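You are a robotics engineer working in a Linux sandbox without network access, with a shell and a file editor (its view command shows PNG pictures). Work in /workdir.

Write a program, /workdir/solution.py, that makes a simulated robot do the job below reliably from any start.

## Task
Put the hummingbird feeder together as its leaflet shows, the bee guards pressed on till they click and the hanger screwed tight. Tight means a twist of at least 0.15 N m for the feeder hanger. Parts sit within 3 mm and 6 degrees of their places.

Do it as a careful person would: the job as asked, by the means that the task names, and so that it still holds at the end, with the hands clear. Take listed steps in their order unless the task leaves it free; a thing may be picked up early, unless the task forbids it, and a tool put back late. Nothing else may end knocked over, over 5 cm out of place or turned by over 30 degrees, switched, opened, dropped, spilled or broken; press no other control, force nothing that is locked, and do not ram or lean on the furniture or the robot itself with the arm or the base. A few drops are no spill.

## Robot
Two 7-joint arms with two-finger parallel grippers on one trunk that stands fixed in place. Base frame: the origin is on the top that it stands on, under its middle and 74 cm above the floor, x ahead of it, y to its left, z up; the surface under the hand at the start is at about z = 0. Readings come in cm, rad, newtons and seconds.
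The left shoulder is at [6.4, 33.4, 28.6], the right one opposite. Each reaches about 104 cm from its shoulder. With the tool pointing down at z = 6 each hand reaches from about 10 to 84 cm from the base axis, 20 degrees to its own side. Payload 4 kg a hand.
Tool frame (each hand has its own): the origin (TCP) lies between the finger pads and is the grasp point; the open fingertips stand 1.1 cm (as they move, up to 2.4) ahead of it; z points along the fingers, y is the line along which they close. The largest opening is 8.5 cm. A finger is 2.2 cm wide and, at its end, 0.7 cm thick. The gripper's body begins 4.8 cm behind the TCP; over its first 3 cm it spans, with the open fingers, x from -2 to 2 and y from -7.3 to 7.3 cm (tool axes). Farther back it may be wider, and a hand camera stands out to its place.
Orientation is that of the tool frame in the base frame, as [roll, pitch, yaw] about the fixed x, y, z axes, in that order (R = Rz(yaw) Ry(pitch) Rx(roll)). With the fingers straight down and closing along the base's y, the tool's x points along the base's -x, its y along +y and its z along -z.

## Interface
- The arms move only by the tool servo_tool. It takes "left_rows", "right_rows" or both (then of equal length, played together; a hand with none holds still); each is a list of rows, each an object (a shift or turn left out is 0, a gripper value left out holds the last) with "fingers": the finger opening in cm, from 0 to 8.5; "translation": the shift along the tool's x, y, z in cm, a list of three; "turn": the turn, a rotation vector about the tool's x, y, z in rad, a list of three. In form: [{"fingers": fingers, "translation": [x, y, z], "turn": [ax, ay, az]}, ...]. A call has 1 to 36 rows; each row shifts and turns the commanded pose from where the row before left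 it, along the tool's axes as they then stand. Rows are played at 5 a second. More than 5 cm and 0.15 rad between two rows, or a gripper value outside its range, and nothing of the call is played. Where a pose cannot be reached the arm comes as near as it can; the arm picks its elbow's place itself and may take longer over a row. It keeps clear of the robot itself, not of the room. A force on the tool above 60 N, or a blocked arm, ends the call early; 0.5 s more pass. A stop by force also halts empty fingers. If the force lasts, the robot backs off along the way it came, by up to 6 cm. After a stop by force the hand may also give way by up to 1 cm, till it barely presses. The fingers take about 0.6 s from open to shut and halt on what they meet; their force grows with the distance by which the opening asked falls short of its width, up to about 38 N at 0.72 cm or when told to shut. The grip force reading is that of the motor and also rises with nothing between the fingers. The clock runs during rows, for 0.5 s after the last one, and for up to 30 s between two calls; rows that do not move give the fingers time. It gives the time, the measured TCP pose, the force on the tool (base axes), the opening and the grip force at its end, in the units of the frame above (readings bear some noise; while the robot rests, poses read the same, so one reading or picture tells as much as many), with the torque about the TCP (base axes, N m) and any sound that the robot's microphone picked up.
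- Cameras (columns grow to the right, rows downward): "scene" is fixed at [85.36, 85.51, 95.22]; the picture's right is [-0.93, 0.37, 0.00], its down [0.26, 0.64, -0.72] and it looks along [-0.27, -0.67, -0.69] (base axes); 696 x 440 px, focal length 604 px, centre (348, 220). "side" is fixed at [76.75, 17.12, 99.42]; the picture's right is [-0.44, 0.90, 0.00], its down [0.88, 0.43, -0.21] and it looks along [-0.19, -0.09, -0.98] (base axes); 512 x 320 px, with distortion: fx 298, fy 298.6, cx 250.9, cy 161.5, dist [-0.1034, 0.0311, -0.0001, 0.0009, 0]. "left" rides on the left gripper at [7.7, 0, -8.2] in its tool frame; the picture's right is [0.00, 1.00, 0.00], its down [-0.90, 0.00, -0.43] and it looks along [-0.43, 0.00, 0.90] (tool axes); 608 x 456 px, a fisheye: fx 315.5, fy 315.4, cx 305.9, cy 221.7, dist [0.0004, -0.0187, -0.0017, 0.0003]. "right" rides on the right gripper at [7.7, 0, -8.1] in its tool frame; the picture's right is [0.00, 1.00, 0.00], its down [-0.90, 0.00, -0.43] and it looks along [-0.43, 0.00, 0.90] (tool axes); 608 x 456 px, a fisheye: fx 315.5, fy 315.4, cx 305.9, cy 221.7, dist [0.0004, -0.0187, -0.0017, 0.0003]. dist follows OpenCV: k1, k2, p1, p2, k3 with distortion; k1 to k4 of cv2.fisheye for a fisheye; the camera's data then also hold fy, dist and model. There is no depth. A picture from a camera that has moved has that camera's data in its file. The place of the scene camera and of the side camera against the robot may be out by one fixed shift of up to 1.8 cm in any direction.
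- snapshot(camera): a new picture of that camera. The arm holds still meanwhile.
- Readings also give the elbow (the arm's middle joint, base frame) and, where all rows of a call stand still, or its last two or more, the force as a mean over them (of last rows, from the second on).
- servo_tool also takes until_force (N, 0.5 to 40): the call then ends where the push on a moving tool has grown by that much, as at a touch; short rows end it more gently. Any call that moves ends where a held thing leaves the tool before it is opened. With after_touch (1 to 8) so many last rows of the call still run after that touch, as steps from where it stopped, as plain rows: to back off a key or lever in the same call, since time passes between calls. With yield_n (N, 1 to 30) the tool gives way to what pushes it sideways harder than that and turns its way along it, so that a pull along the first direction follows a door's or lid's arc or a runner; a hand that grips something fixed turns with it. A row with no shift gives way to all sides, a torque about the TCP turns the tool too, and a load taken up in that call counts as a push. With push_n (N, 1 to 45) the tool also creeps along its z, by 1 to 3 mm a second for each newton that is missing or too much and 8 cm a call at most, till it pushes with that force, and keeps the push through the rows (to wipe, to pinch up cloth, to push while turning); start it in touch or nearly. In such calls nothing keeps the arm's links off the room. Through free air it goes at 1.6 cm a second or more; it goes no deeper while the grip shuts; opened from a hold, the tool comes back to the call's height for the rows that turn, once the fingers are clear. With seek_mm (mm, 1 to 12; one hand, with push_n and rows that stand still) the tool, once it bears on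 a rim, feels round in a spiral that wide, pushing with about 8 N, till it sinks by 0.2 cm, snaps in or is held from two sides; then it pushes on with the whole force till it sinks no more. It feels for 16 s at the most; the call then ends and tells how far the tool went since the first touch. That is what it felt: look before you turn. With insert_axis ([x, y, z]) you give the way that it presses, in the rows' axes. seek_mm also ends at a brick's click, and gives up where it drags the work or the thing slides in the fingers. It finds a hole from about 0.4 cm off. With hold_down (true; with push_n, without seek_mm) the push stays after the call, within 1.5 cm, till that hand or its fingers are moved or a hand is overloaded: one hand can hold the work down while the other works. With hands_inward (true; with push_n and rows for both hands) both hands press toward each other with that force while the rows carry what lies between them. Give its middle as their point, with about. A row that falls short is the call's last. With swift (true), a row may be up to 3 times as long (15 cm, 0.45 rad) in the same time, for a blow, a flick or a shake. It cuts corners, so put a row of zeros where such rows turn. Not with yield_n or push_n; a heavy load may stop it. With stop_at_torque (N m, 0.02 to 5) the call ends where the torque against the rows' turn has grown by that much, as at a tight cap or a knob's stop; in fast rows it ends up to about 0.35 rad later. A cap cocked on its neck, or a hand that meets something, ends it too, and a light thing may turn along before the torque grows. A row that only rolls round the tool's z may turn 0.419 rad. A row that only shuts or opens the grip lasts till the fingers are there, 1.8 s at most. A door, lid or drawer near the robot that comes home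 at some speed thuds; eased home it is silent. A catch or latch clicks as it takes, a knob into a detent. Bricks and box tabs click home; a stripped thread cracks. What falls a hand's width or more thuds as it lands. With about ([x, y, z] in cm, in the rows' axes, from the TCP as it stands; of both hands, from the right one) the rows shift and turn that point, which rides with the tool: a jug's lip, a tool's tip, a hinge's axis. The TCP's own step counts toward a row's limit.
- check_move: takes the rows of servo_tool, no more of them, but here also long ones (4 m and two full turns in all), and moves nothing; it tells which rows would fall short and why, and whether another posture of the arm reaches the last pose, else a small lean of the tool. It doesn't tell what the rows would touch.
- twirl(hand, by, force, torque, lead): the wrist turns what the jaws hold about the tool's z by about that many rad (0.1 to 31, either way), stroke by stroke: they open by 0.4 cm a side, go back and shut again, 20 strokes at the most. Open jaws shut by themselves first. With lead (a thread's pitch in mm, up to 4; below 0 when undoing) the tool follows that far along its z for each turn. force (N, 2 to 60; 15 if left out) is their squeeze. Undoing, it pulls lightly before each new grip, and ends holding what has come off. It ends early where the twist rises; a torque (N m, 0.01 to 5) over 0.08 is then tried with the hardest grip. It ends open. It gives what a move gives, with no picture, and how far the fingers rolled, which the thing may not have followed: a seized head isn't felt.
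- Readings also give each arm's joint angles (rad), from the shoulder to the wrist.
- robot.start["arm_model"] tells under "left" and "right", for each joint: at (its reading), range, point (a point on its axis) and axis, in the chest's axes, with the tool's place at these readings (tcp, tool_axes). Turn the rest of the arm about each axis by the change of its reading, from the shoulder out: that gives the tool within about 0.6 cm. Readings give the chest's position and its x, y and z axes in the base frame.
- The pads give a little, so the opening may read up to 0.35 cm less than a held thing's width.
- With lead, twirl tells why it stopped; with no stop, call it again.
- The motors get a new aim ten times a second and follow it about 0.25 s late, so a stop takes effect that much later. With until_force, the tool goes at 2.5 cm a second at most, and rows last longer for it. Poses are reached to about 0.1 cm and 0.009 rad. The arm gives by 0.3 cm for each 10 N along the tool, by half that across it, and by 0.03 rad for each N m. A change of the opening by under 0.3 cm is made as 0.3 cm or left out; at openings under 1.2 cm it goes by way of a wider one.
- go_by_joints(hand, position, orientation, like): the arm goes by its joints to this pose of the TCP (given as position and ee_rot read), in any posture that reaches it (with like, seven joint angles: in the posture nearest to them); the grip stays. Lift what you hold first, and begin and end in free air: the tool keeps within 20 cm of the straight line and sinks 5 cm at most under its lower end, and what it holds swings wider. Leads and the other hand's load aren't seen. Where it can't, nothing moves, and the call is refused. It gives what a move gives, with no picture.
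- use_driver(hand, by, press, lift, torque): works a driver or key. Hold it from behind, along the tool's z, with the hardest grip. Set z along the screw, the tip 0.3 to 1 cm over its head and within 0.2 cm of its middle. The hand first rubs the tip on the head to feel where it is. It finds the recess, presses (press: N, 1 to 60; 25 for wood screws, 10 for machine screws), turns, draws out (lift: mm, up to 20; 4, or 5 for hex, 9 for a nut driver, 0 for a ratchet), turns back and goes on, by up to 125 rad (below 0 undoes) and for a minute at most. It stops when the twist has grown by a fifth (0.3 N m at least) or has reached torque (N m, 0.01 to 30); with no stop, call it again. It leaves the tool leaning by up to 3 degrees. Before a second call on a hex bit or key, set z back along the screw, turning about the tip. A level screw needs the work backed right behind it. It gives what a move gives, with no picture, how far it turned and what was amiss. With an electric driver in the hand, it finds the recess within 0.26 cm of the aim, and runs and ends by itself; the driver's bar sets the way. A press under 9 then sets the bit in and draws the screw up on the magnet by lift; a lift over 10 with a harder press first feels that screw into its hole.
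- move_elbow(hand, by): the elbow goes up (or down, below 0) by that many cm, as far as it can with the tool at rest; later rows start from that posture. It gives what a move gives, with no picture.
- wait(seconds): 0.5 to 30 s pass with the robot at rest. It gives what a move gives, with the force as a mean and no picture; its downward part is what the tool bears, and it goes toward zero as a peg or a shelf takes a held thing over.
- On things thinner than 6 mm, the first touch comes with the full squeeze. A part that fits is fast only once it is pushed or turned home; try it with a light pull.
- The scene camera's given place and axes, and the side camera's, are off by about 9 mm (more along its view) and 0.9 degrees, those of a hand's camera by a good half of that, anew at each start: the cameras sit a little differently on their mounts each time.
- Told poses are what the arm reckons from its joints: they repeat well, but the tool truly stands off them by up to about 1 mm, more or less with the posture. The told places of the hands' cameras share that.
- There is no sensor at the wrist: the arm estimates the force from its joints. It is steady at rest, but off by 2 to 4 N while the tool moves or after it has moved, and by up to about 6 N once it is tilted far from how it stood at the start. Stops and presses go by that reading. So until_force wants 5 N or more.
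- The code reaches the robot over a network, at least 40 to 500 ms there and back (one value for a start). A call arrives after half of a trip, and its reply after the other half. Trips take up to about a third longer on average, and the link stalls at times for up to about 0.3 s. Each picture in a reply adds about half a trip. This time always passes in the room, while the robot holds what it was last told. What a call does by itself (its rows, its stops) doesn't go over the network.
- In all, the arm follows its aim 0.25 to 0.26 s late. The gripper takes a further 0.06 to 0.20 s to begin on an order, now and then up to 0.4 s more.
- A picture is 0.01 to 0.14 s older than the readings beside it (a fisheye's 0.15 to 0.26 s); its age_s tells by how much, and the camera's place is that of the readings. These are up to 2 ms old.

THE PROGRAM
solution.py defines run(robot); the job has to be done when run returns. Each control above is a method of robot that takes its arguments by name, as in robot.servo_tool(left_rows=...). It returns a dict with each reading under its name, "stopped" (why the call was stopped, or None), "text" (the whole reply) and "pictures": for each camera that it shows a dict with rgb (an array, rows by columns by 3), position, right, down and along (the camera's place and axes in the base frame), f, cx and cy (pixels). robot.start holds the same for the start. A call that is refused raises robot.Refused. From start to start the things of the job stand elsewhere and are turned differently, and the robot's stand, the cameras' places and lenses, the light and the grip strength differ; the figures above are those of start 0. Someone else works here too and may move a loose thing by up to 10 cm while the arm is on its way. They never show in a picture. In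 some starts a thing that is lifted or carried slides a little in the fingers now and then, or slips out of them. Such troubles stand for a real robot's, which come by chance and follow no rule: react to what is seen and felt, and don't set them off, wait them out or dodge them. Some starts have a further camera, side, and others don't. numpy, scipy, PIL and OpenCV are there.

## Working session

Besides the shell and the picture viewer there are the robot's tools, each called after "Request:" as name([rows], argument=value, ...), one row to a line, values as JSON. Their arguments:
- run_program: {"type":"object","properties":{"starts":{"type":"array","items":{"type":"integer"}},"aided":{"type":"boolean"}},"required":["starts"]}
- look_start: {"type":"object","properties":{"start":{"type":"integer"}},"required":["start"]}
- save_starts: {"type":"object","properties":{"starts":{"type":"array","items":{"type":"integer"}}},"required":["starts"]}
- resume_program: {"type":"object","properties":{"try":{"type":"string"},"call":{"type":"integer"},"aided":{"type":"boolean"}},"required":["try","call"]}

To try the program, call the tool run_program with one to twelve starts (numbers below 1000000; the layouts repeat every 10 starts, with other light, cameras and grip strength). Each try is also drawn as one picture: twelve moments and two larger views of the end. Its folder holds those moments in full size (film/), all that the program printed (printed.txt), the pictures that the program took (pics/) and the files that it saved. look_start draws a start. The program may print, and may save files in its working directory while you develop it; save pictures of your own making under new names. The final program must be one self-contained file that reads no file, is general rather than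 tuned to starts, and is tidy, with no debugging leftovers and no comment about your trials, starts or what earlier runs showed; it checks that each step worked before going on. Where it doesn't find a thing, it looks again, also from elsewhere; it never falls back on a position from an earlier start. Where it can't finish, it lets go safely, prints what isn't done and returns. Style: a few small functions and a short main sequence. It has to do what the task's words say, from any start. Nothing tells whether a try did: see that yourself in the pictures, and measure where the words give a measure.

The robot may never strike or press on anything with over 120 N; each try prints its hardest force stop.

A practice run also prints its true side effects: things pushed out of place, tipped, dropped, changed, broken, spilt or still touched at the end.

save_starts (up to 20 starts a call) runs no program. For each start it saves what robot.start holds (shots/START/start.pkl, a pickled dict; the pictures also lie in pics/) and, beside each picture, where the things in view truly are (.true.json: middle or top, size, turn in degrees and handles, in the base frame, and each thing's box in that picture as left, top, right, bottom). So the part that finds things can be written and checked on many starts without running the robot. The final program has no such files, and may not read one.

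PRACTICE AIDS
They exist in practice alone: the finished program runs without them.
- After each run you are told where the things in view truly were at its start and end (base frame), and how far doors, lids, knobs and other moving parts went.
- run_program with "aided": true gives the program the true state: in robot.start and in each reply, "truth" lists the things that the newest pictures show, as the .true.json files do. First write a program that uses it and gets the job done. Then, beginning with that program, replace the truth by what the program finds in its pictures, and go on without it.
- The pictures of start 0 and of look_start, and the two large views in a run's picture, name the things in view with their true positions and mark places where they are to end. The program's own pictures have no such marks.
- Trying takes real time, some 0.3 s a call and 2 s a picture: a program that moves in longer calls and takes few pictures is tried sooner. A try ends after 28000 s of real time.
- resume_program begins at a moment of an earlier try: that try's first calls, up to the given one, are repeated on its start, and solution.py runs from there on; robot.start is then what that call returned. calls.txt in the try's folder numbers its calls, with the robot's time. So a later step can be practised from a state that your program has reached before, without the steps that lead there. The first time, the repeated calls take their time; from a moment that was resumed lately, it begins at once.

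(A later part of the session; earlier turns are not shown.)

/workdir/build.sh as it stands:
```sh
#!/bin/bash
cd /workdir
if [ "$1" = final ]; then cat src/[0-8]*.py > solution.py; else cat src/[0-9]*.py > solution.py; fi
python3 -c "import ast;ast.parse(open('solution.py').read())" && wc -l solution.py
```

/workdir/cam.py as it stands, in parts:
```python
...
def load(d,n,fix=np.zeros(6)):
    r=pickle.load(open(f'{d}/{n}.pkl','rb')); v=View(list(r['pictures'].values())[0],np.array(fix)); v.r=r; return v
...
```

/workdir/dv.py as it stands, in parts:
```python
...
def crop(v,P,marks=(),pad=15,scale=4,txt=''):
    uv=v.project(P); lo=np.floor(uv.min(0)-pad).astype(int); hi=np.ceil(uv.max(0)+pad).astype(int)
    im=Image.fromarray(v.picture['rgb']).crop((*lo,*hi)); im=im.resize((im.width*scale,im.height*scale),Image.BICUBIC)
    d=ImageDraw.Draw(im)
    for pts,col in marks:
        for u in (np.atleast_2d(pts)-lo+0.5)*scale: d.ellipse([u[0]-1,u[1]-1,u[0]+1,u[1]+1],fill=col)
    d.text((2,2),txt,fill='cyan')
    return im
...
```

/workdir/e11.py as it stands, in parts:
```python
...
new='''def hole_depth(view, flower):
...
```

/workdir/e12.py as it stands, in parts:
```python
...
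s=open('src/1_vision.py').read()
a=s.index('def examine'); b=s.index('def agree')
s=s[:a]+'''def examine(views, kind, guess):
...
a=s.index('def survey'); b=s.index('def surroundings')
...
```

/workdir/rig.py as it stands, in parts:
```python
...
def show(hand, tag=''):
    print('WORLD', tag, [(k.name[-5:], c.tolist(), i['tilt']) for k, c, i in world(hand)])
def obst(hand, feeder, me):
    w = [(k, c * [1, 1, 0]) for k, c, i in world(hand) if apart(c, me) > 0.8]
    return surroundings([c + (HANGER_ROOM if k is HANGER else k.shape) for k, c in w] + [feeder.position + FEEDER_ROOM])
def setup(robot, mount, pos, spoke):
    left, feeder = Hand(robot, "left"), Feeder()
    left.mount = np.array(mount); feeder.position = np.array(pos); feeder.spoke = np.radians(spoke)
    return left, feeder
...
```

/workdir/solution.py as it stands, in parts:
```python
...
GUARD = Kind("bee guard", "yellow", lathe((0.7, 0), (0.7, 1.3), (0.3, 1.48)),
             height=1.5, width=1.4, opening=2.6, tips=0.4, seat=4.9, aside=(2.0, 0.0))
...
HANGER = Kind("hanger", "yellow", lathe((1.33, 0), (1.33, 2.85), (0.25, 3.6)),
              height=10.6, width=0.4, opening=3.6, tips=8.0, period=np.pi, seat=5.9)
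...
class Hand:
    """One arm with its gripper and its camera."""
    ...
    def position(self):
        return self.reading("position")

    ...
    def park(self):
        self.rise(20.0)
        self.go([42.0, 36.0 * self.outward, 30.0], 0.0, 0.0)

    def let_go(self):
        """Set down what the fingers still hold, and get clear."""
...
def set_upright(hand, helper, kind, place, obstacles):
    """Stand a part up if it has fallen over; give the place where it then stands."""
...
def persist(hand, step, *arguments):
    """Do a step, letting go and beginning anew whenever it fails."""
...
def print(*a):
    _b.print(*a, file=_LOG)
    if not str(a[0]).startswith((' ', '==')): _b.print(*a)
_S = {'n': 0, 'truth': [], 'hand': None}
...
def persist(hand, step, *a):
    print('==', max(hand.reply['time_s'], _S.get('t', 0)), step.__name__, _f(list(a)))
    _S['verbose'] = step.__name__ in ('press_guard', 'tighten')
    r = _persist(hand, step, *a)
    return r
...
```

```bash
cd /workdir && grep -n "examine\|hand_over\|best_grip\|after let_go" runs/031_start40/log.txt | cut -c1-250 | tail -30
cat > rigC.py <<'EOF'
from PIL import Image as _I
_P = {'n': 0}
def snap(robot, tag):
    _P['n'] += 1
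    for cam in ('left', 'right'):
        r = robot.snapshot(camera=cam)
        _I.fromarray(r['pictures'][cam]['rgb']).save('ho%02d_%s.png' % (_P['n'], cam))
        if cam == 'left': print(' SNAP', _P['n'], tag, [(t['centre'], t['tilt']) for t in r.get('truth', []) if t['centre'][2] > 15 and 'leaf' not in t['name']], 'L', r['left_position'], r['left_ee_rot'], r['left_width'], 'R', r['right_position'], r['right_ee_rot'], r['right_width'])
_g = Hand.grip
def _grip(self, o):
    hi = self.position[2] > 22 and abs(self.position[1]) < 6
    if hi: snap(self.robot, 'before %s grip %.1f' % (self.side, o))
    _g(self, o)
    if hi: snap(self.robot, 'after')
Hand.grip = _grip
def run(robot):
    left, feeder = setup(robot, [-0.2509, 0.1477, 0.4076, -0.0056, 0.0059, -0.0002], [48.49, -3.6, 2.8], -23.5)
    right = Hand(robot, 'right'); _S['verbose'] = True
    c = np.array([58.08, 21.29, 0.0])
    try: set_upright(left, right, GUARD, c, obst(left, feeder, c))
    except Trouble as e: print('TROUBLE', e)
    left.let_go(); left.park()
EOF
./build.sh; cat rig.py rigC.py >> solution.py
```

```text
178:  . examine [[v101 v102 v103] bee guard [49.52 18.17  0.  ]] -> [[49.54 18.03  0.7 ] [ 0.5  -0.87  0.  ]] 
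179:  . best_grip [L bee guard [[48.96 19.03  0.  ]] [-1.05] [0.00 0.30 -0.30] arr] -> [[48.96 19.03  0.  ] -1.05 0.00] 
180:  . best_grip [R bee guard many [0.00] [0.00] arr] -> [[53. 15.  0.] 0.00 0.00] 
181:  . hand_over [L R bee guard [1.1  0.02 1.93] [ 1. -0.  0.] [53. 15.  0.]] -> None 
182:  . after let_go v104 []
183:  . examine [[v105 v106 v107] bee guard [53. 15.  0.]] -> [[53.17 15.    0.74] [0. 0. 1.]] 
186:  . best_grip [L bee guard [[53.19 14.98 -0.  ]] arr [0.00 -0.25 0.25 -0.40 0.40] arr] -> [[53.19 14.98 -0.  ] 0.00 0.00] 
204:  . examine [[v118 v119 v120] bee guard [62.71 26.32  0.  ]] -> [[62.34 26.12  0.74] [-0. -0. -1.]] 
205:  . best_grip [L bee guard [[62.34 26.12  0.  ]] arr [0.20 0.40] arr] -> [[62.34 26.12  0.  ] 0.00 0.20] 
206:  . best_grip [R bee guard many [0.00] [0.00] arr] -> [[53. 15.  0.] 0.00 0.00] 
207:  . hand_over [L R bee guard [ 0.28 -0.02  2.58] [0.2  0.   0.98] [53. 15.  0.]] -> None 
209:  . after let_go v121 [('moat', [38.1, -18.0, 0.9], 180), ('guard', [42.1, 2.4, 0.7], 88)]
210:  ! examine [[v122 v123 v124] bee guard [53. 15.  0.]] the bee guard is not where it was
213:  . after let_go v125 [('moat', [38.1, -18.0, 0.9], 180), ('guard', [42.1, 2.4, 0.7], 88)]
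223:  . examine [[v131 v132 v133] bee guard [35.79 13.5   0.  ]] -> [[35.8  13.41  0.74] [0. 0. 1.]]  TRUE [35.8, 13.3] z0.0 yaw 87.0 tilt 0
226:  . best_grip [L bee guard [[35.81 13.41 -0.  ]] arr [0.00 -0.25 0.25 -0.40 0.40] arr] -> [[35.81 13.41 -0.  ] 0.00 0.00] 
251:  . examine [[v150 v151 v152] bee guard [41.98  2.46  0.  ]] -> [[42.12  2.47  0.7 ] [1. 0. 0.]]  TRUE [42.1, 2.4] z-0.3 yaw 87.0 tilt 88
252:  . best_grip [L bee guard [[40.97  2.47  0.  ]] [0.00] [0.00 0.30 -0.30] arr] -> [[40.97  2.47  0.  ] 0.00 -0.30] 
253:  . best_grip [R bee guard many [0.00] [0.00] arr] -> [[53. 15.  0.] 0.00 0.00] 
254:  . hand_over [L R bee guard [ 0.93 -0.01  2.54] [0.96 0.   0.29] [53. 15.  0.]] -> None 
255:  . after let_go v153 [('moat', [38.1, -18.0, 0.9], 180)]
256:  . examine [[v154 v155 v156] bee guard [53. 15.  0.]] -> [[53.03 14.94  0.74] [0. 0. 1.]]  TRUE [53.0, 14.9] z0.0 yaw -16.0 tilt 0
259:  . best_grip [L bee guard [[53.02 14.94 -0.  ]] arr [0.00 -0.25 0.25 -0.40 0.40] arr] -> [[53.02 14.94 -0.  ] 0.00 0.00] 
281:  . examine [[v167 v168 v169] ant moat [ 38.02 -17.93   0.  ]] -> [[ 38.05 -17.99   0.85] [-0. -0. -1.]]  TRUE [38.1, -18.0] z0.0 yaw -1.0 tilt 180
282:  . best_grip [L ant moat [[ 38.05 -17.99   0.  ]] arr [0.20 0.40] arr] -> [[ 38.05 -17.99   0.  ] 0.00 0.20] 
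283:  . best_grip [R ant moat many [0.00] [0.00] arr] -> [[53. 15.  0.] 0.00 0.00] 
284:  . hand_over [L R ant moat [0.19 0.04 1.93] [ 0.2  -0.    0.98] [53. 15.  0.]] -> None 
285:  . after let_go v170 []
286:  . examine [[v171 v172 v173] ant moat [53. 15.  0.]] -> [[53.24 15.08  0.85] [0. 0. 1.]]  TRUE [53.2, 15.0] z0.0 yaw 91.0 tilt 0
289:  . best_grip [L ant moat [[53.22 15.07  0.  ]] arr [0.00 -0.25 0.25 -0.40 0.40] arr] -> [[53.22 15.07  0.  ] 0.00 0.00] 
1074 solution.py
```

Request:
resume_program(try="031_start40", call=656, aided=true)

```text
start 40: the program crashed; ended at 983 s after 30 calls; force stops 0; side effects: hb guard1 is still touched; picture: runs/032_start40/film.png
truly, at the start (base frame, cm): nectar basin middle [48.4, -3.8, 3.4], turned 78.0 degrees; feeder cover middle [52.0, -30.0, 1.5], turned 67.0 degrees; feeder flower middle [61.4, 9.2, 0.5], turned 98.0 degrees; feeder flower middle [54.7, 10.4, 0.5], turned 92.0 degrees; feeder flower middle [47.1, 9.4, 0.5], turned 144.0 degrees; feeder flower middle [48.3, 19.5, 0.5], turned 160.0 degrees; ant moat middle [57.2, 28.9, 0.9], turned 92.0 degrees; bee guard middle [37.3, 3.4, 0.8], turned 86.0 degrees; bee guard middle [39.9, 22.0, 0.8], turned 94.0 degrees; bee guard middle [35.8, 13.3, 0.8], turned 87.0 degrees; bee guard middle [39.1, 14.6, 0.8], turned 77.0 degrees; feeder hanger middle [40.1, 28.3, 5.3], turned 86.0 degrees; feeder leaflet middle [21.2, 2.6, 13.3], turned 96.0 degrees
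truly, at the end (base frame, cm): nectar basin middle [48.5, -3.7, 3.4], turned 78.0 degrees; feeder cover middle [48.6, -3.7, 4.3], turned 66.0 degrees; feeder flower middle [53.1, 5.8, 0.5], turned 100.0 degrees; feeder flower middle [53.4, -1.8, 4.5], turned 62.0 degrees; feeder flower middle [43.8, -5.5, 4.5], turned 136.0 degrees; feeder flower middle [46.8, 1.2, 4.5], turned 142.0 degrees; ant moat middle [38.1, -18.0, 0.9], turned -1.0 degrees; bee guard middle [53.5, -1.9, 5.6], turned 86.0 degrees; bee guard middle [50.0, 0.0, 30.2], turned -4.0 degrees; bee guard middle [35.8, 13.3, 0.8], turned 87.0 degrees; bee guard middle [62.5, 26.4, 0.8], turned 121.0 degrees; feeder hanger middle [40.1, 28.3, 5.3], turned 86.0 degrees; feeder leaflet middle [21.2, 2.6, 13.3], turned 96.0 degrees
 "solution.py", line 778, in hand_over
    taker.grip(0.0)
    ~~~~~~~~~~^^^^^
  File "solution.py", line 1117, in _grip
    if hi: snap(self.robot, 'before %s grip %.1f' % (self.side, o))
           ~~~~^^^^^^^^^^^^^^^^^^^^^^^^^^^^^^^^^^^^^^^^^^^^^^^^^^^^
  File "solution.py", line 1113, in snap
    if cam == 'left': print(' SNAP', _P['n'], tag, [(t['centre'], t['tilt']) for t in r.get('truth', []) if t['centre'][2] > 15 and 'leaf' not in t['name']], 'L', r['left_position'], r['left_ee_rot'], r['left_width'], 'R', r['right_position'], r['right_ee_rot'], r['right_width'])
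                                                                                                                                                                   ~^^^^^^^^^^^^^^^^^
KeyError: 'left_position'

During handling of the above exception, another exception occurred:

Traceback (most recent call last):
  File "solution.py", line 1125, in run
    try: set_upright(left, right, GUARD, c, obst(left, feeder, c))
         ~~~~~~~~~~~^^^^^^^^^^^^^^^^^^^^^^^^^^^^^^^^^^^^^^^^^^^^^^
  File "solution.py", line 1009, in w
    try: r = fn(*a, **k)
             ~~^^^^^^^^^
  File "solution.py", line 813, in set_upright
    helper.let_go()
    ~~~~~~~~~~~~~^^
  File "solution.py", line 1072, in _letgo
    _lg(self); _lk(self)
    ~~~^^^^^^
  File "solution.py", line 481, in let_go
    self.grip(load.kind.opening if load else float(np.clip(self.reading("width"), HANGER.opening, 8.5)))
    ~~~~~~~~~^^^^^^^^^^^^^^^^^^^^^^^^^^^^^^^^^^^^^^^^^^^^^^^^^^^^^^^^^^^^^^^^^^^^^^^^^^^^^^^^^^^^^^^^^^^
  File "solution.py", line 1117, in _grip
    if hi: snap(self.robot, 'before %s grip %.1f' % (self.side, o))
           ~~~~^^^^^^^^^^^^^^^^^^^^^^^^^^^^^^^^^^^^^^^^^^^^^^^^^^^^
  File "solution.py", line 1113, in snap
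    if cam == 'left': print(' SNAP', _P['n'], tag, [(t['centre'], t['tilt']) for t in r.get('truth', []) if t['centre'][2] > 15 and 'leaf' not in t['name']], 'L', r['left_position'], r['left_ee_rot'], r['left_width'], 'R', r['right_position'], r['right_ee_rot'], r['right_width'])
                                                                                                                                                                   ~^^^^^^^^^^^^^^^^^
KeyError: 'left_position'
```

```bash
cd /workdir && grep -n "RESULT\|^==\|put_all:\|after let_go\|hand_over\|uncover" runs/031_start40/log.txt | cut -c1-200; sed -i "s/, 'L', r\['left_position'\].*$/)/" rigC.py; ./build.sh; cat rig.py rigC.py >> solution.py
```

```text
1:  . after let_go v1 [('moat', [38.1, -18.0, 0.9], 180), ('guard', [58.1, 21.2, 0.7], 90), ('guard', [62.5, 26.4, 0.8], 144)]
2:== 480.2 put_all [R F flower]
63:put_all: the flower has shifted in the fingers
64:  . after let_go v37 [('moat', [38.1, -18.0, 0.9], 180), ('guard', [58.1, 21.2, 0.7], 90), ('guard', [62.5, 26.4, 0.8], 144)]
112:RESULT flower True
113:== 836.7 put_all [R F bee guard]
147:  ! hand_over [L R bee guard [1.16 0.   1.92] [ 1.  0. -0.] [53. 15.  0.]] the other hand missed the bee guard
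148:  . after let_go v84 [('moat', [38.1, -18.0, 0.9], 180), ('guard', [49.5, 18.0, 0.7], 90), ('guard', [62.5, 26.4, 0.8], 144)]
150:put_all: the other hand missed the bee guard
151:  . after let_go v85 [('moat', [38.1, -18.0, 0.9], 180), ('guard', [49.5, 18.0, 0.7], 90), ('guard', [62.5, 26.4, 0.8], 144)]
164:  ! hand_over [L R bee guard [-1.21 -0.03  1.98] [-1. -0.  0.] [56. 12.  0.]] the other hand missed the bee guard
165:  . after let_go v94 [('moat', [38.1, -18.0, 0.9], 180), ('guard', [49.5, 18.0, 0.7], 90), ('guard', [50.0, 0.0, 30.2], 156)]
167:put_all: the other hand missed the bee guard
168:  . after let_go v95 []
181:  . hand_over [L R bee guard [1.1  0.02 1.93] [ 1. -0.  0.] [53. 15.  0.]] -> None 
182:  . after let_go v104 []
207:  . hand_over [L R bee guard [ 0.28 -0.02  2.58] [0.2  0.   0.98] [53. 15.  0.]] -> None 
209:  . after let_go v121 [('moat', [38.1, -18.0, 0.9], 180), ('guard', [42.1, 2.4, 0.7], 88)]
212:put_all: the bee guard is not where it was
213:  . after let_go v125 [('moat', [38.1, -18.0, 0.9], 180), ('guard', [42.1, 2.4, 0.7], 88)]
246:  . uncover [L F [42.06  2.47  0.  ]] -> None 
254:  . hand_over [L R bee guard [ 0.93 -0.01  2.54] [0.96 0.   0.29] [53. 15.  0.]] -> None 
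255:  . after let_go v153 [('moat', [38.1, -18.0, 0.9], 180)]
273:RESULT bee guard True
274:== 1628.7 put_all [R F ant moat]
284:  . hand_over [L R ant moat [0.19 0.04 1.93] [ 0.2  -0.    0.98] [53. 15.  0.]] -> None 
285:  . after let_go v170 []
300:RESULT ant moat True
1074 solution.py
```

Request:
resume_program(try="031_start40", call=656, aided=true)

```text
start 40: the program ran to its end; ended at 1040 s after 68 calls; force stops 0; side effects: none; picture: runs/033_start40/film.png
truly, at the start (base frame, cm): nectar basin middle [48.4, -3.8, 3.4], turned 78.0 degrees; feeder cover middle [52.0, -30.0, 1.5], turned 67.0 degrees; feeder flower middle [61.4, 9.2, 0.5], turned 98.0 degrees; feeder flower middle [54.7, 10.4, 0.5], turned 92.0 degrees; feeder flower middle [47.1, 9.4, 0.5], turned 144.0 degrees; feeder flower middle [48.3, 19.5, 0.5], turned 160.0 degrees; ant moat middle [57.2, 28.9, 0.9], turned 92.0 degrees; bee guard middle [37.3, 3.4, 0.8], turned 86.0 degrees; bee guard middle [39.9, 22.0, 0.8], turned 94.0 degrees; bee guard middle [35.8, 13.3, 0.8], turned 87.0 degrees; bee guard middle [39.1, 14.6, 0.8], turned 77.0 degrees; feeder hanger middle [40.1, 28.3, 5.3], turned 86.0 degrees; feeder leaflet middle [21.2, 2.6, 13.3], turned 96.0 degrees
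truly, at the end (base frame, cm): nectar basin middle [48.5, -3.7, 3.4], turned 78.0 degrees; feeder cover middle [48.6, -3.7, 4.3], turned 66.0 degrees; feeder flower middle [53.1, 5.8, 0.5], turned 100.0 degrees; feeder flower middle [53.4, -1.8, 4.5], turned 62.0 degrees; feeder flower middle [43.8, -5.5, 4.5], turned 136.0 degrees; feeder flower middle [46.8, 1.2, 4.5], turned 142.0 degrees; ant moat middle [38.1, -18.0, 0.9], turned -1.0 degrees; bee guard middle [53.5, -1.9, 5.6], turned 86.0 degrees; bee guard middle [53.0, 15.0, 0.8], turned -68.0 degrees; bee guard middle [35.8, 13.3, 0.8], turned 87.0 degrees; bee guard middle [62.5, 26.4, 0.8], turned 121.0 degrees; feeder hanger middle [40.1, 28.3, 5.3], turned 86.0 degrees; pulp cup middle [32.0, -56.2, 3.5], turned 90.0 degrees; juice cup middle [34.5, -66.8, 3.5], turned 90.0 degrees; juicer auger middle [15.5, -55.8, 3.5], turned 90.0 degrees; feeder leaflet middle [21.2, 2.6, 13.3], turned 96.0 degrees
```

```bash
cd /workdir && cut -c1-200 runs/033_start40/log.txt | sed -n 1,70p; ls runs/033_start40/
```

```text
    > 934.7 l [57.13  8.38 21.19] F [ 0.8 -2.2  0. ] T [0.31 0.05 0.23] w 8.51 E [31. 24. 61.]  
    > 935.9 l [57.08  8.4  29.14] F [ 0.7 -1.7  2. ] T [0.51 0.12 0.07] w 8.51 E [30. 24. 62.]  
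    > 937.0 l [57.12  8.31 37.17] F [ 1.2 -1.7  0.9] T [0.45 0.17 0.03] w 8.51 E [30. 23. 62.]  
    >> swing 939.8 l [46.   30.02 34.03] [ 3.14 -0.   -0.01] E [15. 34. 70.] [-0.02  0.22 -0.12  1.5   0.02  1.42 -0.09] 
    > 942.6 l [62.12 21.46 12.98] F [-0.7 -2.8  2.3] T [ 0.59 -0.02  0.06] w 8.51 E [35. 29. 58.]  
    > 946.1 l [57.15 34.2  12.88] F [ 1.2 -1.7  0.9] T [0.44 0.26 0.2 ] w 8.51 E [32. 36. 62.]  
    > 950.2 l [57.11  8.42 13.07] F [ 1.3 -1.9 -0.4] T [0.36 0.05 0.22] w 8.51 E [33. 22. 59.]  
  . examine [[v1 v2 v3] bee guard [58.08 21.29  0.  ]] -> [[58.07 21.29  0.7 ] [ 0.97 -0.26  0.  ]]  TRUE [58.1, 21.2] z-0.2 yaw 67.0 tilt 90
    > 954.6 l [57.12  8.3  13.08] F [ 1.6 -2.2 -0.1] T [0.61 0.24 0.01] w 2.75 E [33. 22. 59.]  
  . best_grip [L bee guard [[56.96 21.59  0.  ]] [-0.26] [0.00 0.30 -0.30] arr] -> [[56.96 21.59  0.  ] -0.26 0.00] 
    > 956.0 l [56.94 21.65 14.62] F [ 0.1 -1.9  0.9] T [ 0.51 -0.02  0.09] w 2.75 E [32. 31. 62.]  
    > 960.0 l [56.99 21.64  6.11] F [ 0.3 -2.3  1. ] T [0.69 0.06 0.29] w 2.75 E [35. 30. 58.]  
    > 962.1 l [56.92 21.52  2.7 ] F [ 1.4 -1.6  0.6] T [0.42 0.27 0.18] w 2.75 E [37. 29. 57.]  
    > 963.3 l [56.91 21.52  2.68] F [ 1.4 -1.6  0.5] T [0.41 0.27 0.18] w 1.37 E [37. 29. 57.]  
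    > 964.3 l [56.95 21.61  6.29] F [ 0.  -1.   0.9] T [0.42 0.03 0.02] w 1.37 E [35. 30. 59.]  
    > 965.9 l [56.89 21.47 14.68] F [-0.6 -0.9  0.9] T [ 0.34 -0.14  0.08] w 1.37 E [32. 31. 62.]  
  . best_grip [R bee guard many [0.00] [0.00] arr] -> [[53. 15.  0.] 0.00 0.00] 
    >> swing 969.0 l [49.89  1.18 32.02] [-3.14 -0.   -1.57] E [30. 25. 62.] [ 0.34  0.64 -0.62  1.02  0.36  1.57  0.71] 
    > 971.0 r [ 42.02 -35.92  30.08] F [-2.1  1.2 -1.3] T [-0.17 -0.32  0.03] w 2.0 E [ 12. -38.  70.]  
    >> swing 974.6 r [ 49.99 -18.53  30.  ] [-1.57  0.   -0.  ] E [ 28. -62.  49.] [-0.89  1.06 -0.89  1.76 -0.85  1.18  0.75] 
    > 978.5 r [ 49.86 -10.36  30.07] F [ 2.2  0.7 -3.4] T [ 0.35 -0.07  0.33] w 1.96 E [ 32. -59.  49.]  
    > 981.9 r [50.02 -3.56 30.07] F [ 1.5  0.  -5.2] T [ 0.75 -0.06  0.11] w 1.96 E [ 36. -56.  48.]  
    > 982.9 r [49.95 -2.46 30.06] F [ 1.   0.  -2.8] T [ 0.39 -0.09  0.02] w 1.96 E [ 36. -55.  48.]  
 SNAP 1 before right grip 0.0 [([49.9, -0.1, 30.1], 89)]
    > 984.7 r [49.96 -2.47 30.07] F [ 0.3  0.3 -2.9] T [ 0.51 -0.11 -0.08] w 1.44 E [ 36. -55.  48.]  
 SNAP 2 after [([49.9, -0.1, 30.0], 89)]
 SNAP 3 before left grip 2.7 [([49.9, -0.1, 30.0], 89)]
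    > 987.6 l [49.9   1.2  31.97] F [ 0.5 -1.   0.5] T [ 0.36  0.28 -0.02] w 2.75 E [30. 25. 62.]  
 SNAP 4 after [([49.9, -0.1, 30.0], 89)]
    > 989.4 r [ 49.99 -10.51  30.1 ] F [ 1.7  0.7 -5.2] T [0.72 0.02 0.16] w 1.44 E [ 32. -59.  49.]  
    > 992.4 r [ 42.07 -36.03  29.97] F [ 0.  -1.8 -1.5] T [ 0.32 -0.02  0.03] w 1.4 E [ 12. -37.  70.]  
    > 993.5 l [49.92  1.22 39.97] F [ 0.5 -1.6  0.5] T [0.52 0.15 0.11] w 2.75 E [29. 24. 62.]  
    >> swing 996.8 l [45.99 30.04 33.97] [3.14 0.   0.  ] E [15. 34. 70.] [-0.09  0.23 -0.2   1.5   0.04  1.42 -0.12] 
  . hand_over [L R bee guard [ 1.2  -0.08  1.97] [ 1.    0.   -0.01] [53. 15.  0.]] -> None 
    > 998.7 r [ 42.12 -35.97  29.93] F [ 0.  -0.1 -2. ] T [ 0.08 -0.04  0.04] w 1.4 E [ 12. -37.  70.]  
    > 1002.9 r [53.14 14.83 15.17] F [-2.3 -1.4 -2.7] T [ 0.1  -0.35  0.15] w 1.4 E [ 35. -11.  49.]  
    > 1008.7 r [53.   15.15  4.16] F [-2.2 -0.2 -2.7] T [ 0.04 -0.32  0.1 ] w 1.4 E [ 37. -10.  45.]  
    > 1010.3 r [52.97 15.05  3.19] F [-1.6 -0.2  2.2] T [0.1  0.   0.16] w 1.4 E [ 37. -10.  45.]  
    > 1011.4 r [52.95 14.98  2.95] F [-0.5 -0.2 -0.5] T [ 0.13 -0.2   0.07] w 1.96 E [ 37. -10.  45.]  
    > 1013.2 r [52.92 14.94 24.04] F [-0.4  0.3 -1.3] T [-0.06 -0.1   0.04] w 1.96 E [ 34. -10.  50.]  
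  . after let_go v4 [('moat', [38.1, -18.0, 0.9], 180), ('guard', [62.5, 26.4, 0.8], 144)]
    > 1018.2 r [ 41.99 -35.96  29.92] F [-0.4 -0.4 -2.5] T [ 0.   -0.14  0.06] w 1.96 E [ 12. -37.  70.]  
    > 1019.2 l [45.95 29.99 42.02] F [ 0.6 -2.6  1.8] T [0.55 0.05 0.12] w 2.75 E [15. 34. 70.]  
    >> swing 1020.8 l [45.99 30.01 34.03] [3.14 0.   0.  ] E [15. 34. 70.] [-0.08  0.23 -0.19  1.5   0.04  1.42 -0.11] 
    > 1023.0 l [57.04 15.03 12.89] F [ 0.2 -1.6  1.2] T [0.4  0.09 0.09] w 8.51 E [33. 27. 60.]  
    > 1025.9 l [52.   28.09 13.03] F [ 0.1 -2.9 -0.2] T [0.62 0.03 0.13] w 8.51 E [28. 34. 64.]  
    > 1029.3 l [51.94  1.91 12.97] F [ 1.  -2.7  0.7] T [0.72 0.28 0.1 ] w 8.51 E [31. 20. 60.]  
  . examine [[v5 v6 v7] bee guard [53. 15.  0.]] -> [[52.99 15.1   0.74] [0. 0. 1.]]  TRUE [53.0, 15.0] z0.0 yaw -68.0 tilt 0
  . set_upright [L R bee guard [58.08 21.29  0.  ] arr] -> [52.99 15.1   0.  ] 
    > 1033.6 l [52.04  1.99 13.08] F [ 0.7 -3.2  1. ] T [0.64 0.22 0.05] w 8.51 E [31. 20. 59.]  
    > 1035.5 l [52.02  2.03 23.93] F [ 1.4 -1.   1. ] T [0.22 0.1  0.13] w 8.51 E [28. 21. 62.]  
  . after let_go v8 [('moat', [38.1, -18.0, 0.9], 180), ('guard', [62.5, 26.4, 0.8], 144)]
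    > 1039.5 l [42.11 36.12 29.79] F [ 0.5 -1.7 -0.1] T [ 0.67 -0.01  0.26] w 8.51 E [12. 34. 70.]  
calls.txt
film
film.png
ho01_left.png
ho01_right.png
ho02_left.png
ho02_right.png
ho03_left.png
ho03_right.png
ho04_left.png
ho04_right.png
log.txt
pics
printed.txt
solution.py
view001.pkl
view002.pkl
view003.pkl
view004.pkl
view005.pkl
view006.pkl
view007.pkl
view008.pkl
```

```bash
cd /workdir && python3 -c "
from PIL import Image
ims=[Image.open(f'runs/033_start40/ho0{i}_{c}.png').crop((190,180,430,440)).resize((480,520),Image.BICUBIC) for c in ('left','right') for i in (1,2,4)]
M=Image.new('RGB',(1440,1040))
for k,im in enumerate(ims): M.paste(im,(k%3*480,k//3*520))
M.save('v/a.png')"
```

```text
(no output)
```

View /workdir/v/a.png

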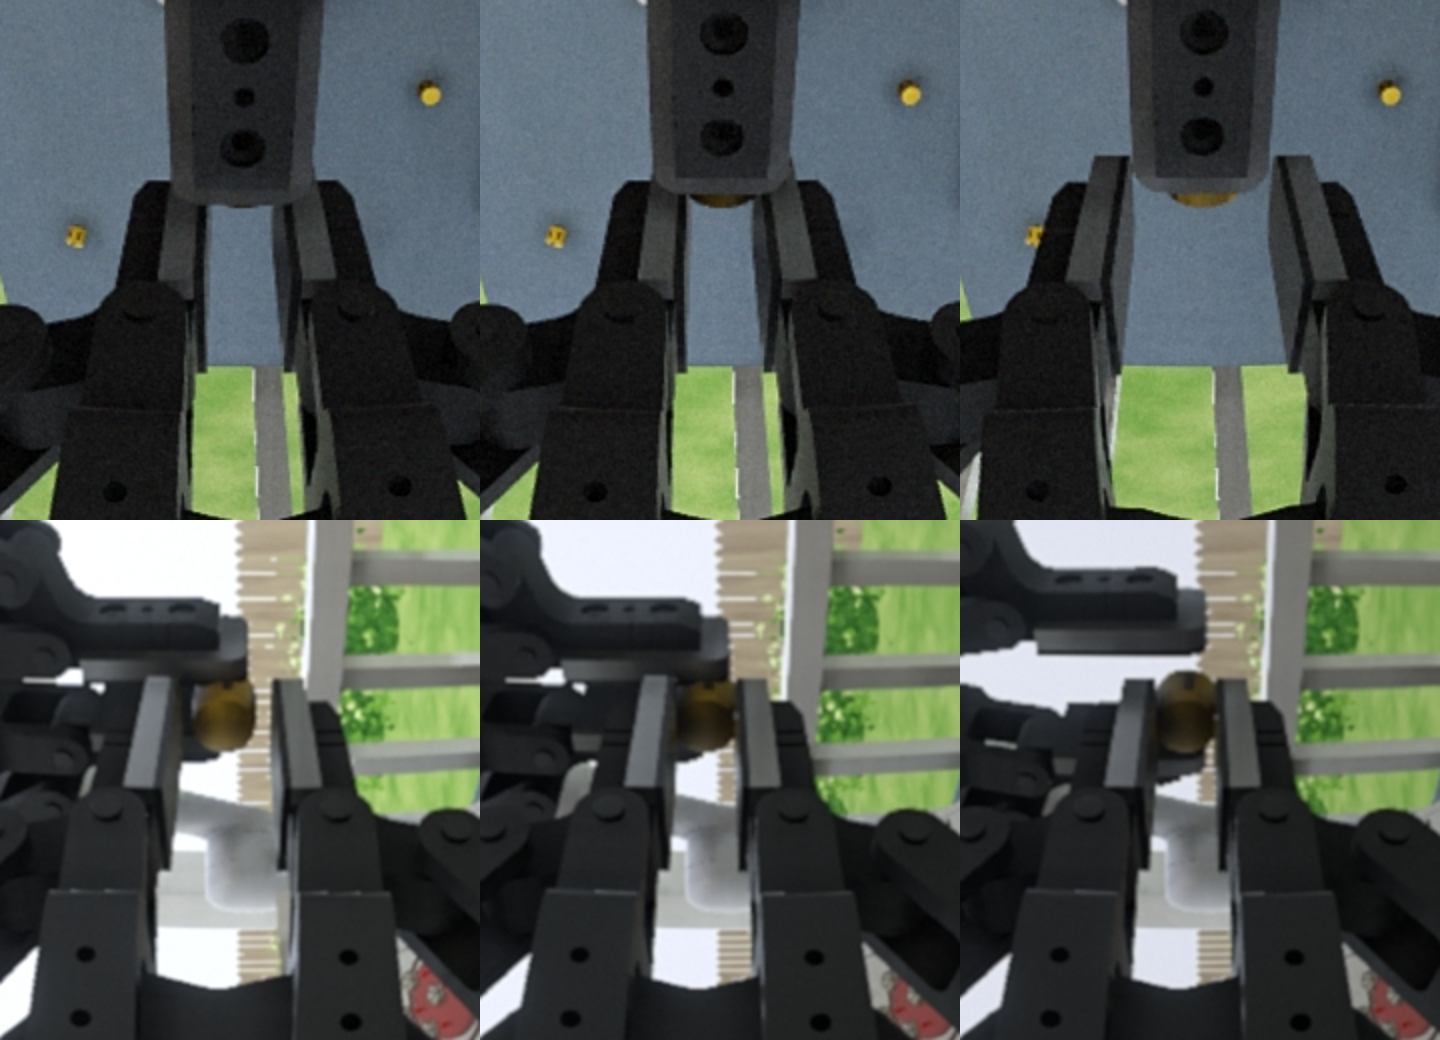

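```bash
cd /workdir && python3 -c "
import pickle
for n in (36,37,60,70,80,83,84,85,93,94):
    r=pickle.load(open(f'runs/031_start40/view{n:03d}.pkl','rb'))
    print(n,r['side'],r['tcp'],r['width'],[(t['name'][-6:],t['centre']) for t in r['truth'] if 'flower' in t['name']])
"; sed -n 140,168p runs/031_start40/log.txt | cut -c1-220; sed -n 690,760p runs/031_start40/calls.txt | grep -n "go_by" 
```

```text
36 left [40.55 -2.78 10.54] 3.4 [('flower', [40.6, -2.8, 8.8]), ('flower', [53.4, -1.8, 4.5]), ('flower', [47.0, 9.3, 0.5]), ('flower', [46.7, 1.2, 4.5])]
37 left [61.53  9.03 23.94] 4.72 [('flower', [61.7, 9.3, 0.5]), ('flower', [53.4, -1.8, 4.5]), ('flower', [47.0, 9.3, 0.5]), ('flower', [46.7, 1.2, 4.5])]
60 left [61.7   9.33  6.08] 4.72 [('flower', [61.7, 9.3, 0.5]), ('flower', [53.4, -1.8, 4.5]), ('flower', [43.7, -5.6, 4.5]), ('flower', [46.7, 1.2, 4.5])]
70 left [36.23 16.46 13.  ] 8.51 [('flower', [50.4, -8.5, 4.5]), ('flower', [53.4, -1.8, 4.5]), ('flower', [43.7, -5.6, 4.5]), ('flower', [46.7, 1.2, 4.5])]
80 left [46.   -3.04 28.09] 8.51 [('flower', [50.4, -8.5, 4.5]), ('flower', [53.4, -1.8, 4.5]), ('flower', [43.7, -5.6, 4.5]), ('flower', [46.7, 1.1, 4.5])]
83 left [57.11  8.45 13.19] 8.51 [('flower', [50.4, -8.5, 4.5]), ('flower', [53.4, -1.8, 4.5]), ('flower', [43.7, -5.6, 4.5]), ('flower', [46.7, 1.1, 4.5])]
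84 right [ 41.97 -35.96  24.01] 3.6 [('flower', [50.4, -8.5, 4.5]), ('flower', [53.4, -1.8, 4.5]), ('flower', [43.7, -5.6, 4.5]), ('flower', [46.7, 1.1, 4.5])]
85 left [49.99  1.14 24.02] 2.68 [('flower', [50.4, -8.5, 4.5]), ('flower', [53.4, -1.8, 4.5]), ('flower', [43.7, -5.6, 4.5]), ('flower', [46.7, 1.1, 4.5])]
93 left [61.79 13.67 12.95] 8.51 [('flower', [50.4, -8.5, 4.5]), ('flower', [53.4, -1.8, 4.5]), ('flower', [43.7, -5.6, 4.5]), ('flower', [46.7, 1.1, 4.5])]
94 right [ 41.95 -36.02  24.03] 3.6 [('flower', [50.4, -8.5, 4.5]), ('flower', [53.4, -1.8, 4.5]), ('flower', [43.7, -5.6, 4.5]), ('flower', [46.7, 1.1, 4.5])]
  . agree [[v78 v79 v80] flower 0.00 0.64] -> [] 
  . agree [[v78 v79 v80] bee guard 0.00 0.64] -> [[62.61 26.58  0.  ] [58.1  21.32  0.  ] [35.75 13.44 -0.  ]] 
  . agree [[v78 v79 v80] ant moat 0.00 0.64] -> [[ 38.02 -17.93   0.  ]] 
  . agree [[v78 v79 v80] hanger 0.00 0.64] -> [[40.14 28.62  0.  ]] 
  . examine [[v81 v82 v83] bee guard [58.1  21.32  0.  ]] -> [[58.08 21.29  0.7 ] [ 0.97 -0.26  0.  ]]  TRUE [58.1, 21.2] z-0.2 yaw 67.0 tilt 90
  . best_grip [L bee guard [[56.97 21.59  0.  ]] [-0.26] [0.00 0.30 -0.30] arr] -> [[56.97 21.59  0.  ] -0.26 0.00] 
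  . best_grip [R bee guard many [0.00] [0.00] arr] -> [[53. 15.  0.] 0.00 0.00] 
  ! hand_over [L R bee guard [1.16 0.   1.92] [ 1.  0. -0.] [53. 15.  0.]] the other hand missed the bee guard
  . after let_go v84 [('moat', [38.1, -18.0, 0.9], 180), ('guard', [49.5, 18.0, 0.7], 90), ('guard', [62.5, 26.4, 0.8], 144)]
  ! set_upright [L R bee guard [58.1  21.32  0.  ] arr] the other hand missed the bee guard
put_all: the other hand missed the bee guard
  . after let_go v85 [('moat', [38.1, -18.0, 0.9], 180), ('guard', [49.5, 18.0, 0.7], 90), ('guard', [62.5, 26.4, 0.8], 144)]
  . inspect [L F] -> v86 [48.51 -3.65  2.8 ] spoke -23.7 share 0.99 TRUE [48.6, -3.7] z2.8 yaw 66.0 tilt 0
  . seated v86 bee guard True score 0.99 off 0.07  TRUE [53.4, -1.8] z4.9 yaw 85.0 tilt 0
  . seated v86 bee guard False score 0.00 off 0.92 
  . seated v86 bee guard False score 0.00 off 1.01 
  . seated v86 bee guard False score 0.00 off 0.89 
  . agree [[v87 v88 v89 v90] flower 0.00 0.64] -> [] 
  . agree [[v87 v88 v89 v90] bee guard 0.00 0.64] -> [[49.58 18.13  0.  ] [35.83 13.5   0.  ] [62.66 26.48  0.  ]] 
  . agree [[v87 v88 v89 v90] ant moat 0.00 0.64] -> [[ 38.   -18.05   0.  ]] 
  . agree [[v87 v88 v89 v90] hanger 0.00 0.64] -> [[40.16 28.68 -0.  ]] 
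  . examine [[v91 v92 v93] bee guard [62.66 26.48  0.  ]] -> [[62.41 26.53  0.7 ] [-0. -1. -0.]]  TRUE [62.5, 26.4] z-0.4 yaw 121.0 tilt 144
  . best_grip [L bee guard [[62.41 27.68  0.  ]] [1.57] [0.00 0.30 -0.30] arr] -> [[62.41 27.68  0.  ] 1.57 0.00] 
  . best_grip [R bee guard many [0.00] [0.00] arr] -> [[56. 12.  0.] 0.00 0.00] 
  ! hand_over [L R bee guard [-1.21 -0.03  1.98] [-1. -0.  0.] [56. 12.  0.]] the other hand missed the bee guard
  . after let_go v94 [('moat', [38.1, -18.0, 0.9], 180), ('guard', [49.5, 18.0, 0.7], 90), ('guard', [50.0, 0.0, 30.2], 156)]
  ! set_upright [L R bee guard [62.66 26.48  0.  ] arr] the other hand missed the bee guard
put_all: the other hand missed the bee guard
  . after let_go v95 []
1:690 995.6 s go_by_joints
15:704 1014.1 s go_by_joints
32:721 1046.4 s go_by_joints
34:723 1051.3 s go_by_joints
62:751 1097.9 s go_by_joints
```

```bash
cd /workdir && cat > rigD.py <<'EOF'
def run(robot):
    left, feeder = setup(robot, [-0.2509, 0.1477, 0.4076, -0.0056, 0.0059, -0.0002], [48.49, -3.6, 2.8], -23.5)
    right = Hand(robot, 'right'); left.let_go(); show(left)
    def force(step):
        def w(hand, *a):
            hand.failures += 1; _S['verbose'] = True
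            if hand.failures > 3: return
            return step(hand, *a)
        w.__name__ = step.__name__
        return w
    print('RESULT', persist(left, force(put_all), right, feeder, HANGER))
    left.park()
EOF
./build.sh; cat rig.py rigD.py >> solution.py
```

```text
1074 solution.py
```

Request:
resume_program(try="022_start40", call=163, aided=true)

```text
start 40: the program ran to its end; ended at 630 s after 233 calls; force stops 0; side effects: none; picture: runs/034_start40/film.png
truly, at the start (base frame, cm): nectar basin middle [48.4, -3.8, 3.4], turned 78.0 degrees; feeder cover middle [52.0, -30.0, 1.5], turned 67.0 degrees; feeder flower middle [61.4, 9.2, 0.5], turned 98.0 degrees; feeder flower middle [54.7, 10.4, 0.5], turned 92.0 degrees; feeder flower middle [47.1, 9.4, 0.5], turned 144.0 degrees; feeder flower middle [48.3, 19.5, 0.5], turned 160.0 degrees; ant moat middle [57.2, 28.9, 0.9], turned 92.0 degrees; bee guard middle [37.3, 3.4, 0.8], turned 86.0 degrees; bee guard middle [39.9, 22.0, 0.8], turned 94.0 degrees; bee guard middle [35.8, 13.3, 0.8], turned 87.0 degrees; bee guard middle [39.1, 14.6, 0.8], turned 77.0 degrees; feeder hanger middle [40.1, 28.3, 5.3], turned 86.0 degrees; feeder leaflet middle [21.2, 2.6, 13.3], turned 96.0 degrees
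truly, at the end (base frame, cm): feeder cover middle [48.5, -3.6, 4.3], turned 67.0 degrees; feeder flower middle [61.4, 9.2, 0.5], turned 98.0 degrees; feeder flower middle [54.7, 10.4, 0.5], turned 92.0 degrees; feeder flower middle [47.1, 9.4, 0.5], turned 144.0 degrees; feeder flower middle [57.0, 22.4, 0.5], turned 77.0 degrees; ant moat middle [57.2, 28.9, 0.9], turned 92.0 degrees; bee guard middle [37.3, 3.4, 0.8], turned 86.0 degrees; bee guard middle [35.6, 38.1, 0.8], turned 9.0 degrees; bee guard middle [35.8, 13.3, 0.8], turned 87.0 degrees; bee guard middle [39.1, 14.6, 0.8], turned 77.0 degrees; feeder hanger middle [48.5, -3.7, 11.2], turned 0.0 degrees; pulp cup middle [32.0, -56.2, 3.5], turned 90.0 degrees; juice cup middle [34.5, -66.8, 3.5], turned 90.0 degrees; juicer auger middle [15.5, -55.8, 3.5], turned 90.0 degrees; feeder leaflet middle [21.2, 2.6, 13.3], turned 96.0 degrees
WORLD  [('lower', [61.4, 9.2, 0.5], 0), ('lower', [54.7, 10.4, 0.5], 0), ('lower', [47.1, 9.4, 0.5], 0), ('lower', [57.0, 22.4, 0.5], 0), (' moat', [57.2, 28.9, 0.9], 0), ('guard', [37.3, 3.4, 0.8], 0), ('guard', [35.6, 38.1, 0.8], 180), ('guard', [35.8, 13.3, 0.8], 0), ('guard', [39.1, 14.6, 0.8], 0), ('anger', [60.3, 19.5, 1.3], 90)]
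put_all: the left hand was stopped: stopped in row 4 (left hand): the held thing left the tool; the commanded pose is now the measured one
put_all: the left hand was stopped: stopped in row 2 (left hand): the held thing left the tool; the commanded pose is now the measured one
RESULT True
```

```bash
cd /workdir && grep -v "agree" runs/034_start40/log.txt | cut -c1-210 | sed -n 1,150p | grep -v "^    > .* $" | head -80
```

```text
  . after let_go v1 [('guard', [35.6, 38.1, 0.8], 180), ('hanger', [60.3, 19.5, 1.3], 90)]
WORLD  [('lower', [61.4, 9.2, 0.5], 0), ('lower', [54.7, 10.4, 0.5], 0), ('lower', [47.1, 9.4, 0.5], 0), ('lower', [57.0, 22.4, 0.5], 0), (' moat', [57.2, 28.9, 0.9], 0), ('guard', [37.3, 3.4, 0.8], 0), ('guard
== 273.6 put_all [R F hanger]
  . inspect [L F] -> v2 [48.5 -3.6  2.8] spoke -23.5 share 0.99 TRUE [48.5, -3.7] z2.8 yaw 67.0 tilt 0
  . seated v2 hanger False score 0.06 off 0.81 
    >> swing 287.3 l [46.01 30.02 33.98] [3.14 0.   0.  ] E [15. 34. 70.] [-0.1   0.23 -0.22  1.5   0.05  1.42 -0.12] 
    >> swing 300.4 l [45.99 29.98 34.04] [-3.14 -0.    0.  ] E [15. 34. 70.] [-0.07  0.22 -0.18  1.5   0.04  1.42 -0.11] 
  . examine [[v6 v7 v8] hanger [64.06 19.67 -0.  ]] -> [[63.8  19.62  1.33] [-1.  0.  0.]]  TRUE [60.3, 19.5] z-0.5 yaw 91.0 tilt 90
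  . best_grip [L hanger [[64.95 19.62  0.  ]] [0.00] [0.00 0.30 -0.30] arr] -> [[64.95 19.62  0.  ] 0.00 0.00] 
  . best_grip [R hanger many [0.00] [0.00] arr] -> [[47. 18.  0.] 0.00 0.00] 
    >> swing 332.4 l [50.06  1.14 31.27] [ 3.14 -0.    1.57] E [20.  3. 54.] [ 1.18  0.89  1.52  1.07 -0.94  1.84 -1.61] 
    >> swing 337.9 r [ 50.03 -24.72  30.  ] [-1.57  0.    0.  ] E [ 28. -61.  51.] [-0.89  1.01 -0.7   1.67 -0.86  1.42  0.78] 
    >> swing 359.6 l [46.01 30.04 33.95] [-3.14 -0.    0.  ] E [15. 34. 70.] [-0.05  0.22 -0.16  1.5   0.04  1.42 -0.11] 
  . hand_over [L R hanger [-1.16 -0.02  1.27] [-1.   -0.01 -0.  ] [47. 18.  0.]] -> None 
  . after let_go v9 [('guard', [35.6, 38.1, 0.8], 180)]
    >> swing 384.6 l [45.97 29.97 33.94] [-3.14 -0.    0.  ] E [15. 34. 70.] [-0.04  0.22 -0.15  1.5   0.04  1.42 -0.11] 
  . examine [[v10 v11 v12] hanger [47. 18.  0.]] -> [[46.92 18.08  1.8 ] [0. 0. 1.]]  TRUE [46.9, 18.0] z0.0 yaw -180.0 tilt 0
  . set_upright [L R hanger [64.06 19.67 -0.  ] arr] -> [46.92 18.08  0.  ] 
  . measure [v13 hanger [46.84 18.08 -0.  ]] -> [[46.9  18.11 -0.  ] 0.00] share 0.83 TRUE [46.9, 18.0] z0.0 yaw -180.0 tilt 0
  . best_grip [L hanger [[46.9  18.11 -0.  ]] arr [0.00] arr] -> [[46.9  18.11 -0.  ] 0.00 0.00] 
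  . measure [v14 hanger [46.9  18.11 -0.  ]] -> [[46.89 18.1  -0.  ] 0.00] share 0.81 TRUE [46.9, 18.0] z0.0 yaw -180.0 tilt 0
  . measure [v15 hanger [46.88 18.11 -0.  ]] -> [[46.89 18.12 -0.  ] 0.03] share 0.79 TRUE [46.9, 18.1] z0.0 yaw -180.0 tilt 0
  . check_hold [L v15 0.35] -> None off [ 0.18 -0.08 10.43] turn 0.03 w 0.4
put_all: the left hand was stopped: stopped in row 4 (left hand): the held thing left the tool; the commanded pose is now the measured one
  . after let_go v16 [('guard', [35.6, 38.1, 0.8], 180), ('hanger', [54.3, 19.7, 1.3], 90)]
  . inspect [L F] -> v17 [48.5  -3.61  2.8 ] spoke -23.5 share 1.00 TRUE [48.5, -3.7] z2.8 yaw 67.0 tilt 0
  . seated v17 hanger False score 0.06 off 0.81 
    >> swing 426.8 l [45.99 30.04 34.03] [-3.14 -0.    0.  ] E [15. 34. 70.] [-0.05  0.22 -0.16  1.5   0.04  1.42 -0.11] 
    >> swing 444.6 l [45.98 30.02 33.93] [-3.14  0.   -0.  ] E [15. 34. 70.] [-0.02  0.22 -0.11  1.5   0.03  1.42 -0.1 ] 
  . examine [[v22 v23 v24] hanger [50.62 19.6  -0.  ]] -> [[50.87 19.65  1.33] [1. 0. 0.]]  TRUE [54.3, 19.7] z-0.5 yaw 91.0 tilt 90
  . best_grip [L hanger [[49.72 19.65  0.  ]] [0.00] [0.00 0.30 -0.30] arr] -> [[49.72 19.65  0.  ] 0.00 0.00] 
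  . best_grip [R hanger many [0.00] [0.00] arr] -> [[47. 18.  0.] 0.00 0.00] 
    >> swing 474.3 l [50.06  1.14 31.31] [ 3.14 -0.   -1.57] E [30. 25. 62.] [ 0.34  0.65 -0.61  1.03  0.35  1.56  0.72] 
    >> swing 479.4 r [ 50.06 -24.67  30.05] [-1.58  0.    0.  ] E [ 28. -61.  51.] [-0.9   1.01 -0.72  1.67 -0.85  1.41  0.76] 
    >> swing 498.3 l [45.99 30.01 33.99] [-3.14  0.    0.  ] E [15. 34. 70.] [-0.08  0.23 -0.2   1.5   0.05  1.42 -0.12] 
  . hand_over [L R hanger [1.15 0.04 1.29] [ 1.  0. -0.] [47. 18.  0.]] -> None 
  . after let_go v25 [('guard', [35.6, 38.1, 0.8], 180)]
    >> swing 520.8 l [46.02 30.01 33.97] [-3.14  0.   -0.  ] E [15. 34. 70.] [-0.07  0.23 -0.19  1.5   0.04  1.42 -0.11] 
  . examine [[v26 v27 v28] hanger [47. 18.  0.]] -> [[47.   18.12  1.8 ] [0. 0. 1.]]  TRUE [47.0, 18.1] z0.0 yaw 0.0 tilt 0
  . set_upright [L R hanger [50.62 19.6  -0.  ] arr] -> [47.   18.12  0.  ] 
  . measure [v29 hanger [46.85 18.12  0.  ]] -> [[47.   18.12  0.  ] 0.00] share 0.79 TRUE [47.0, 18.1] z0.0 yaw 0.0 tilt 0
  . best_grip [L hanger [[47.   18.12  0.  ]] arr [0.00] arr] -> [[47.   18.12  0.  ] 0.00 0.00] 
  . measure [v30 hanger [47.   18.12  0.  ]] -> [[46.99 18.09  0.  ] 0.00] share 0.74 TRUE [47.0, 18.1] z0.0 yaw 0.0 tilt 0
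  . measure [v31 hanger [46.99 18.09  0.  ]] -> [[46.97 18.15  0.  ] 0.03] share 0.79 TRUE [47.0, 18.1] z0.0 yaw 0.0 tilt 0
  . check_hold [L v31 0.35] -> None off [-0.05 -0.05 10.54] turn 0.03 w 0.4
put_all: the left hand was stopped: stopped in row 2 (left hand): the held thing left the tool; the commanded pose is now the measured one
  . after let_go v32 [('guard', [35.6, 38.1, 0.8], 180)]
  . inspect [L F] -> v33 [48.48 -3.59  2.8 ] spoke -23.5 share 1.00 TRUE [48.5, -3.7] z2.8 yaw 67.0 tilt 0
  . seated v33 hanger False score 0.06 off 0.82 
    >> swing 565.0 l [45.94 30.05 33.99] [ 3.14 -0.    0.  ] E [15. 34. 70.] [-0.02  0.22 -0.11  1.51  0.02  1.42 -0.09] 
```

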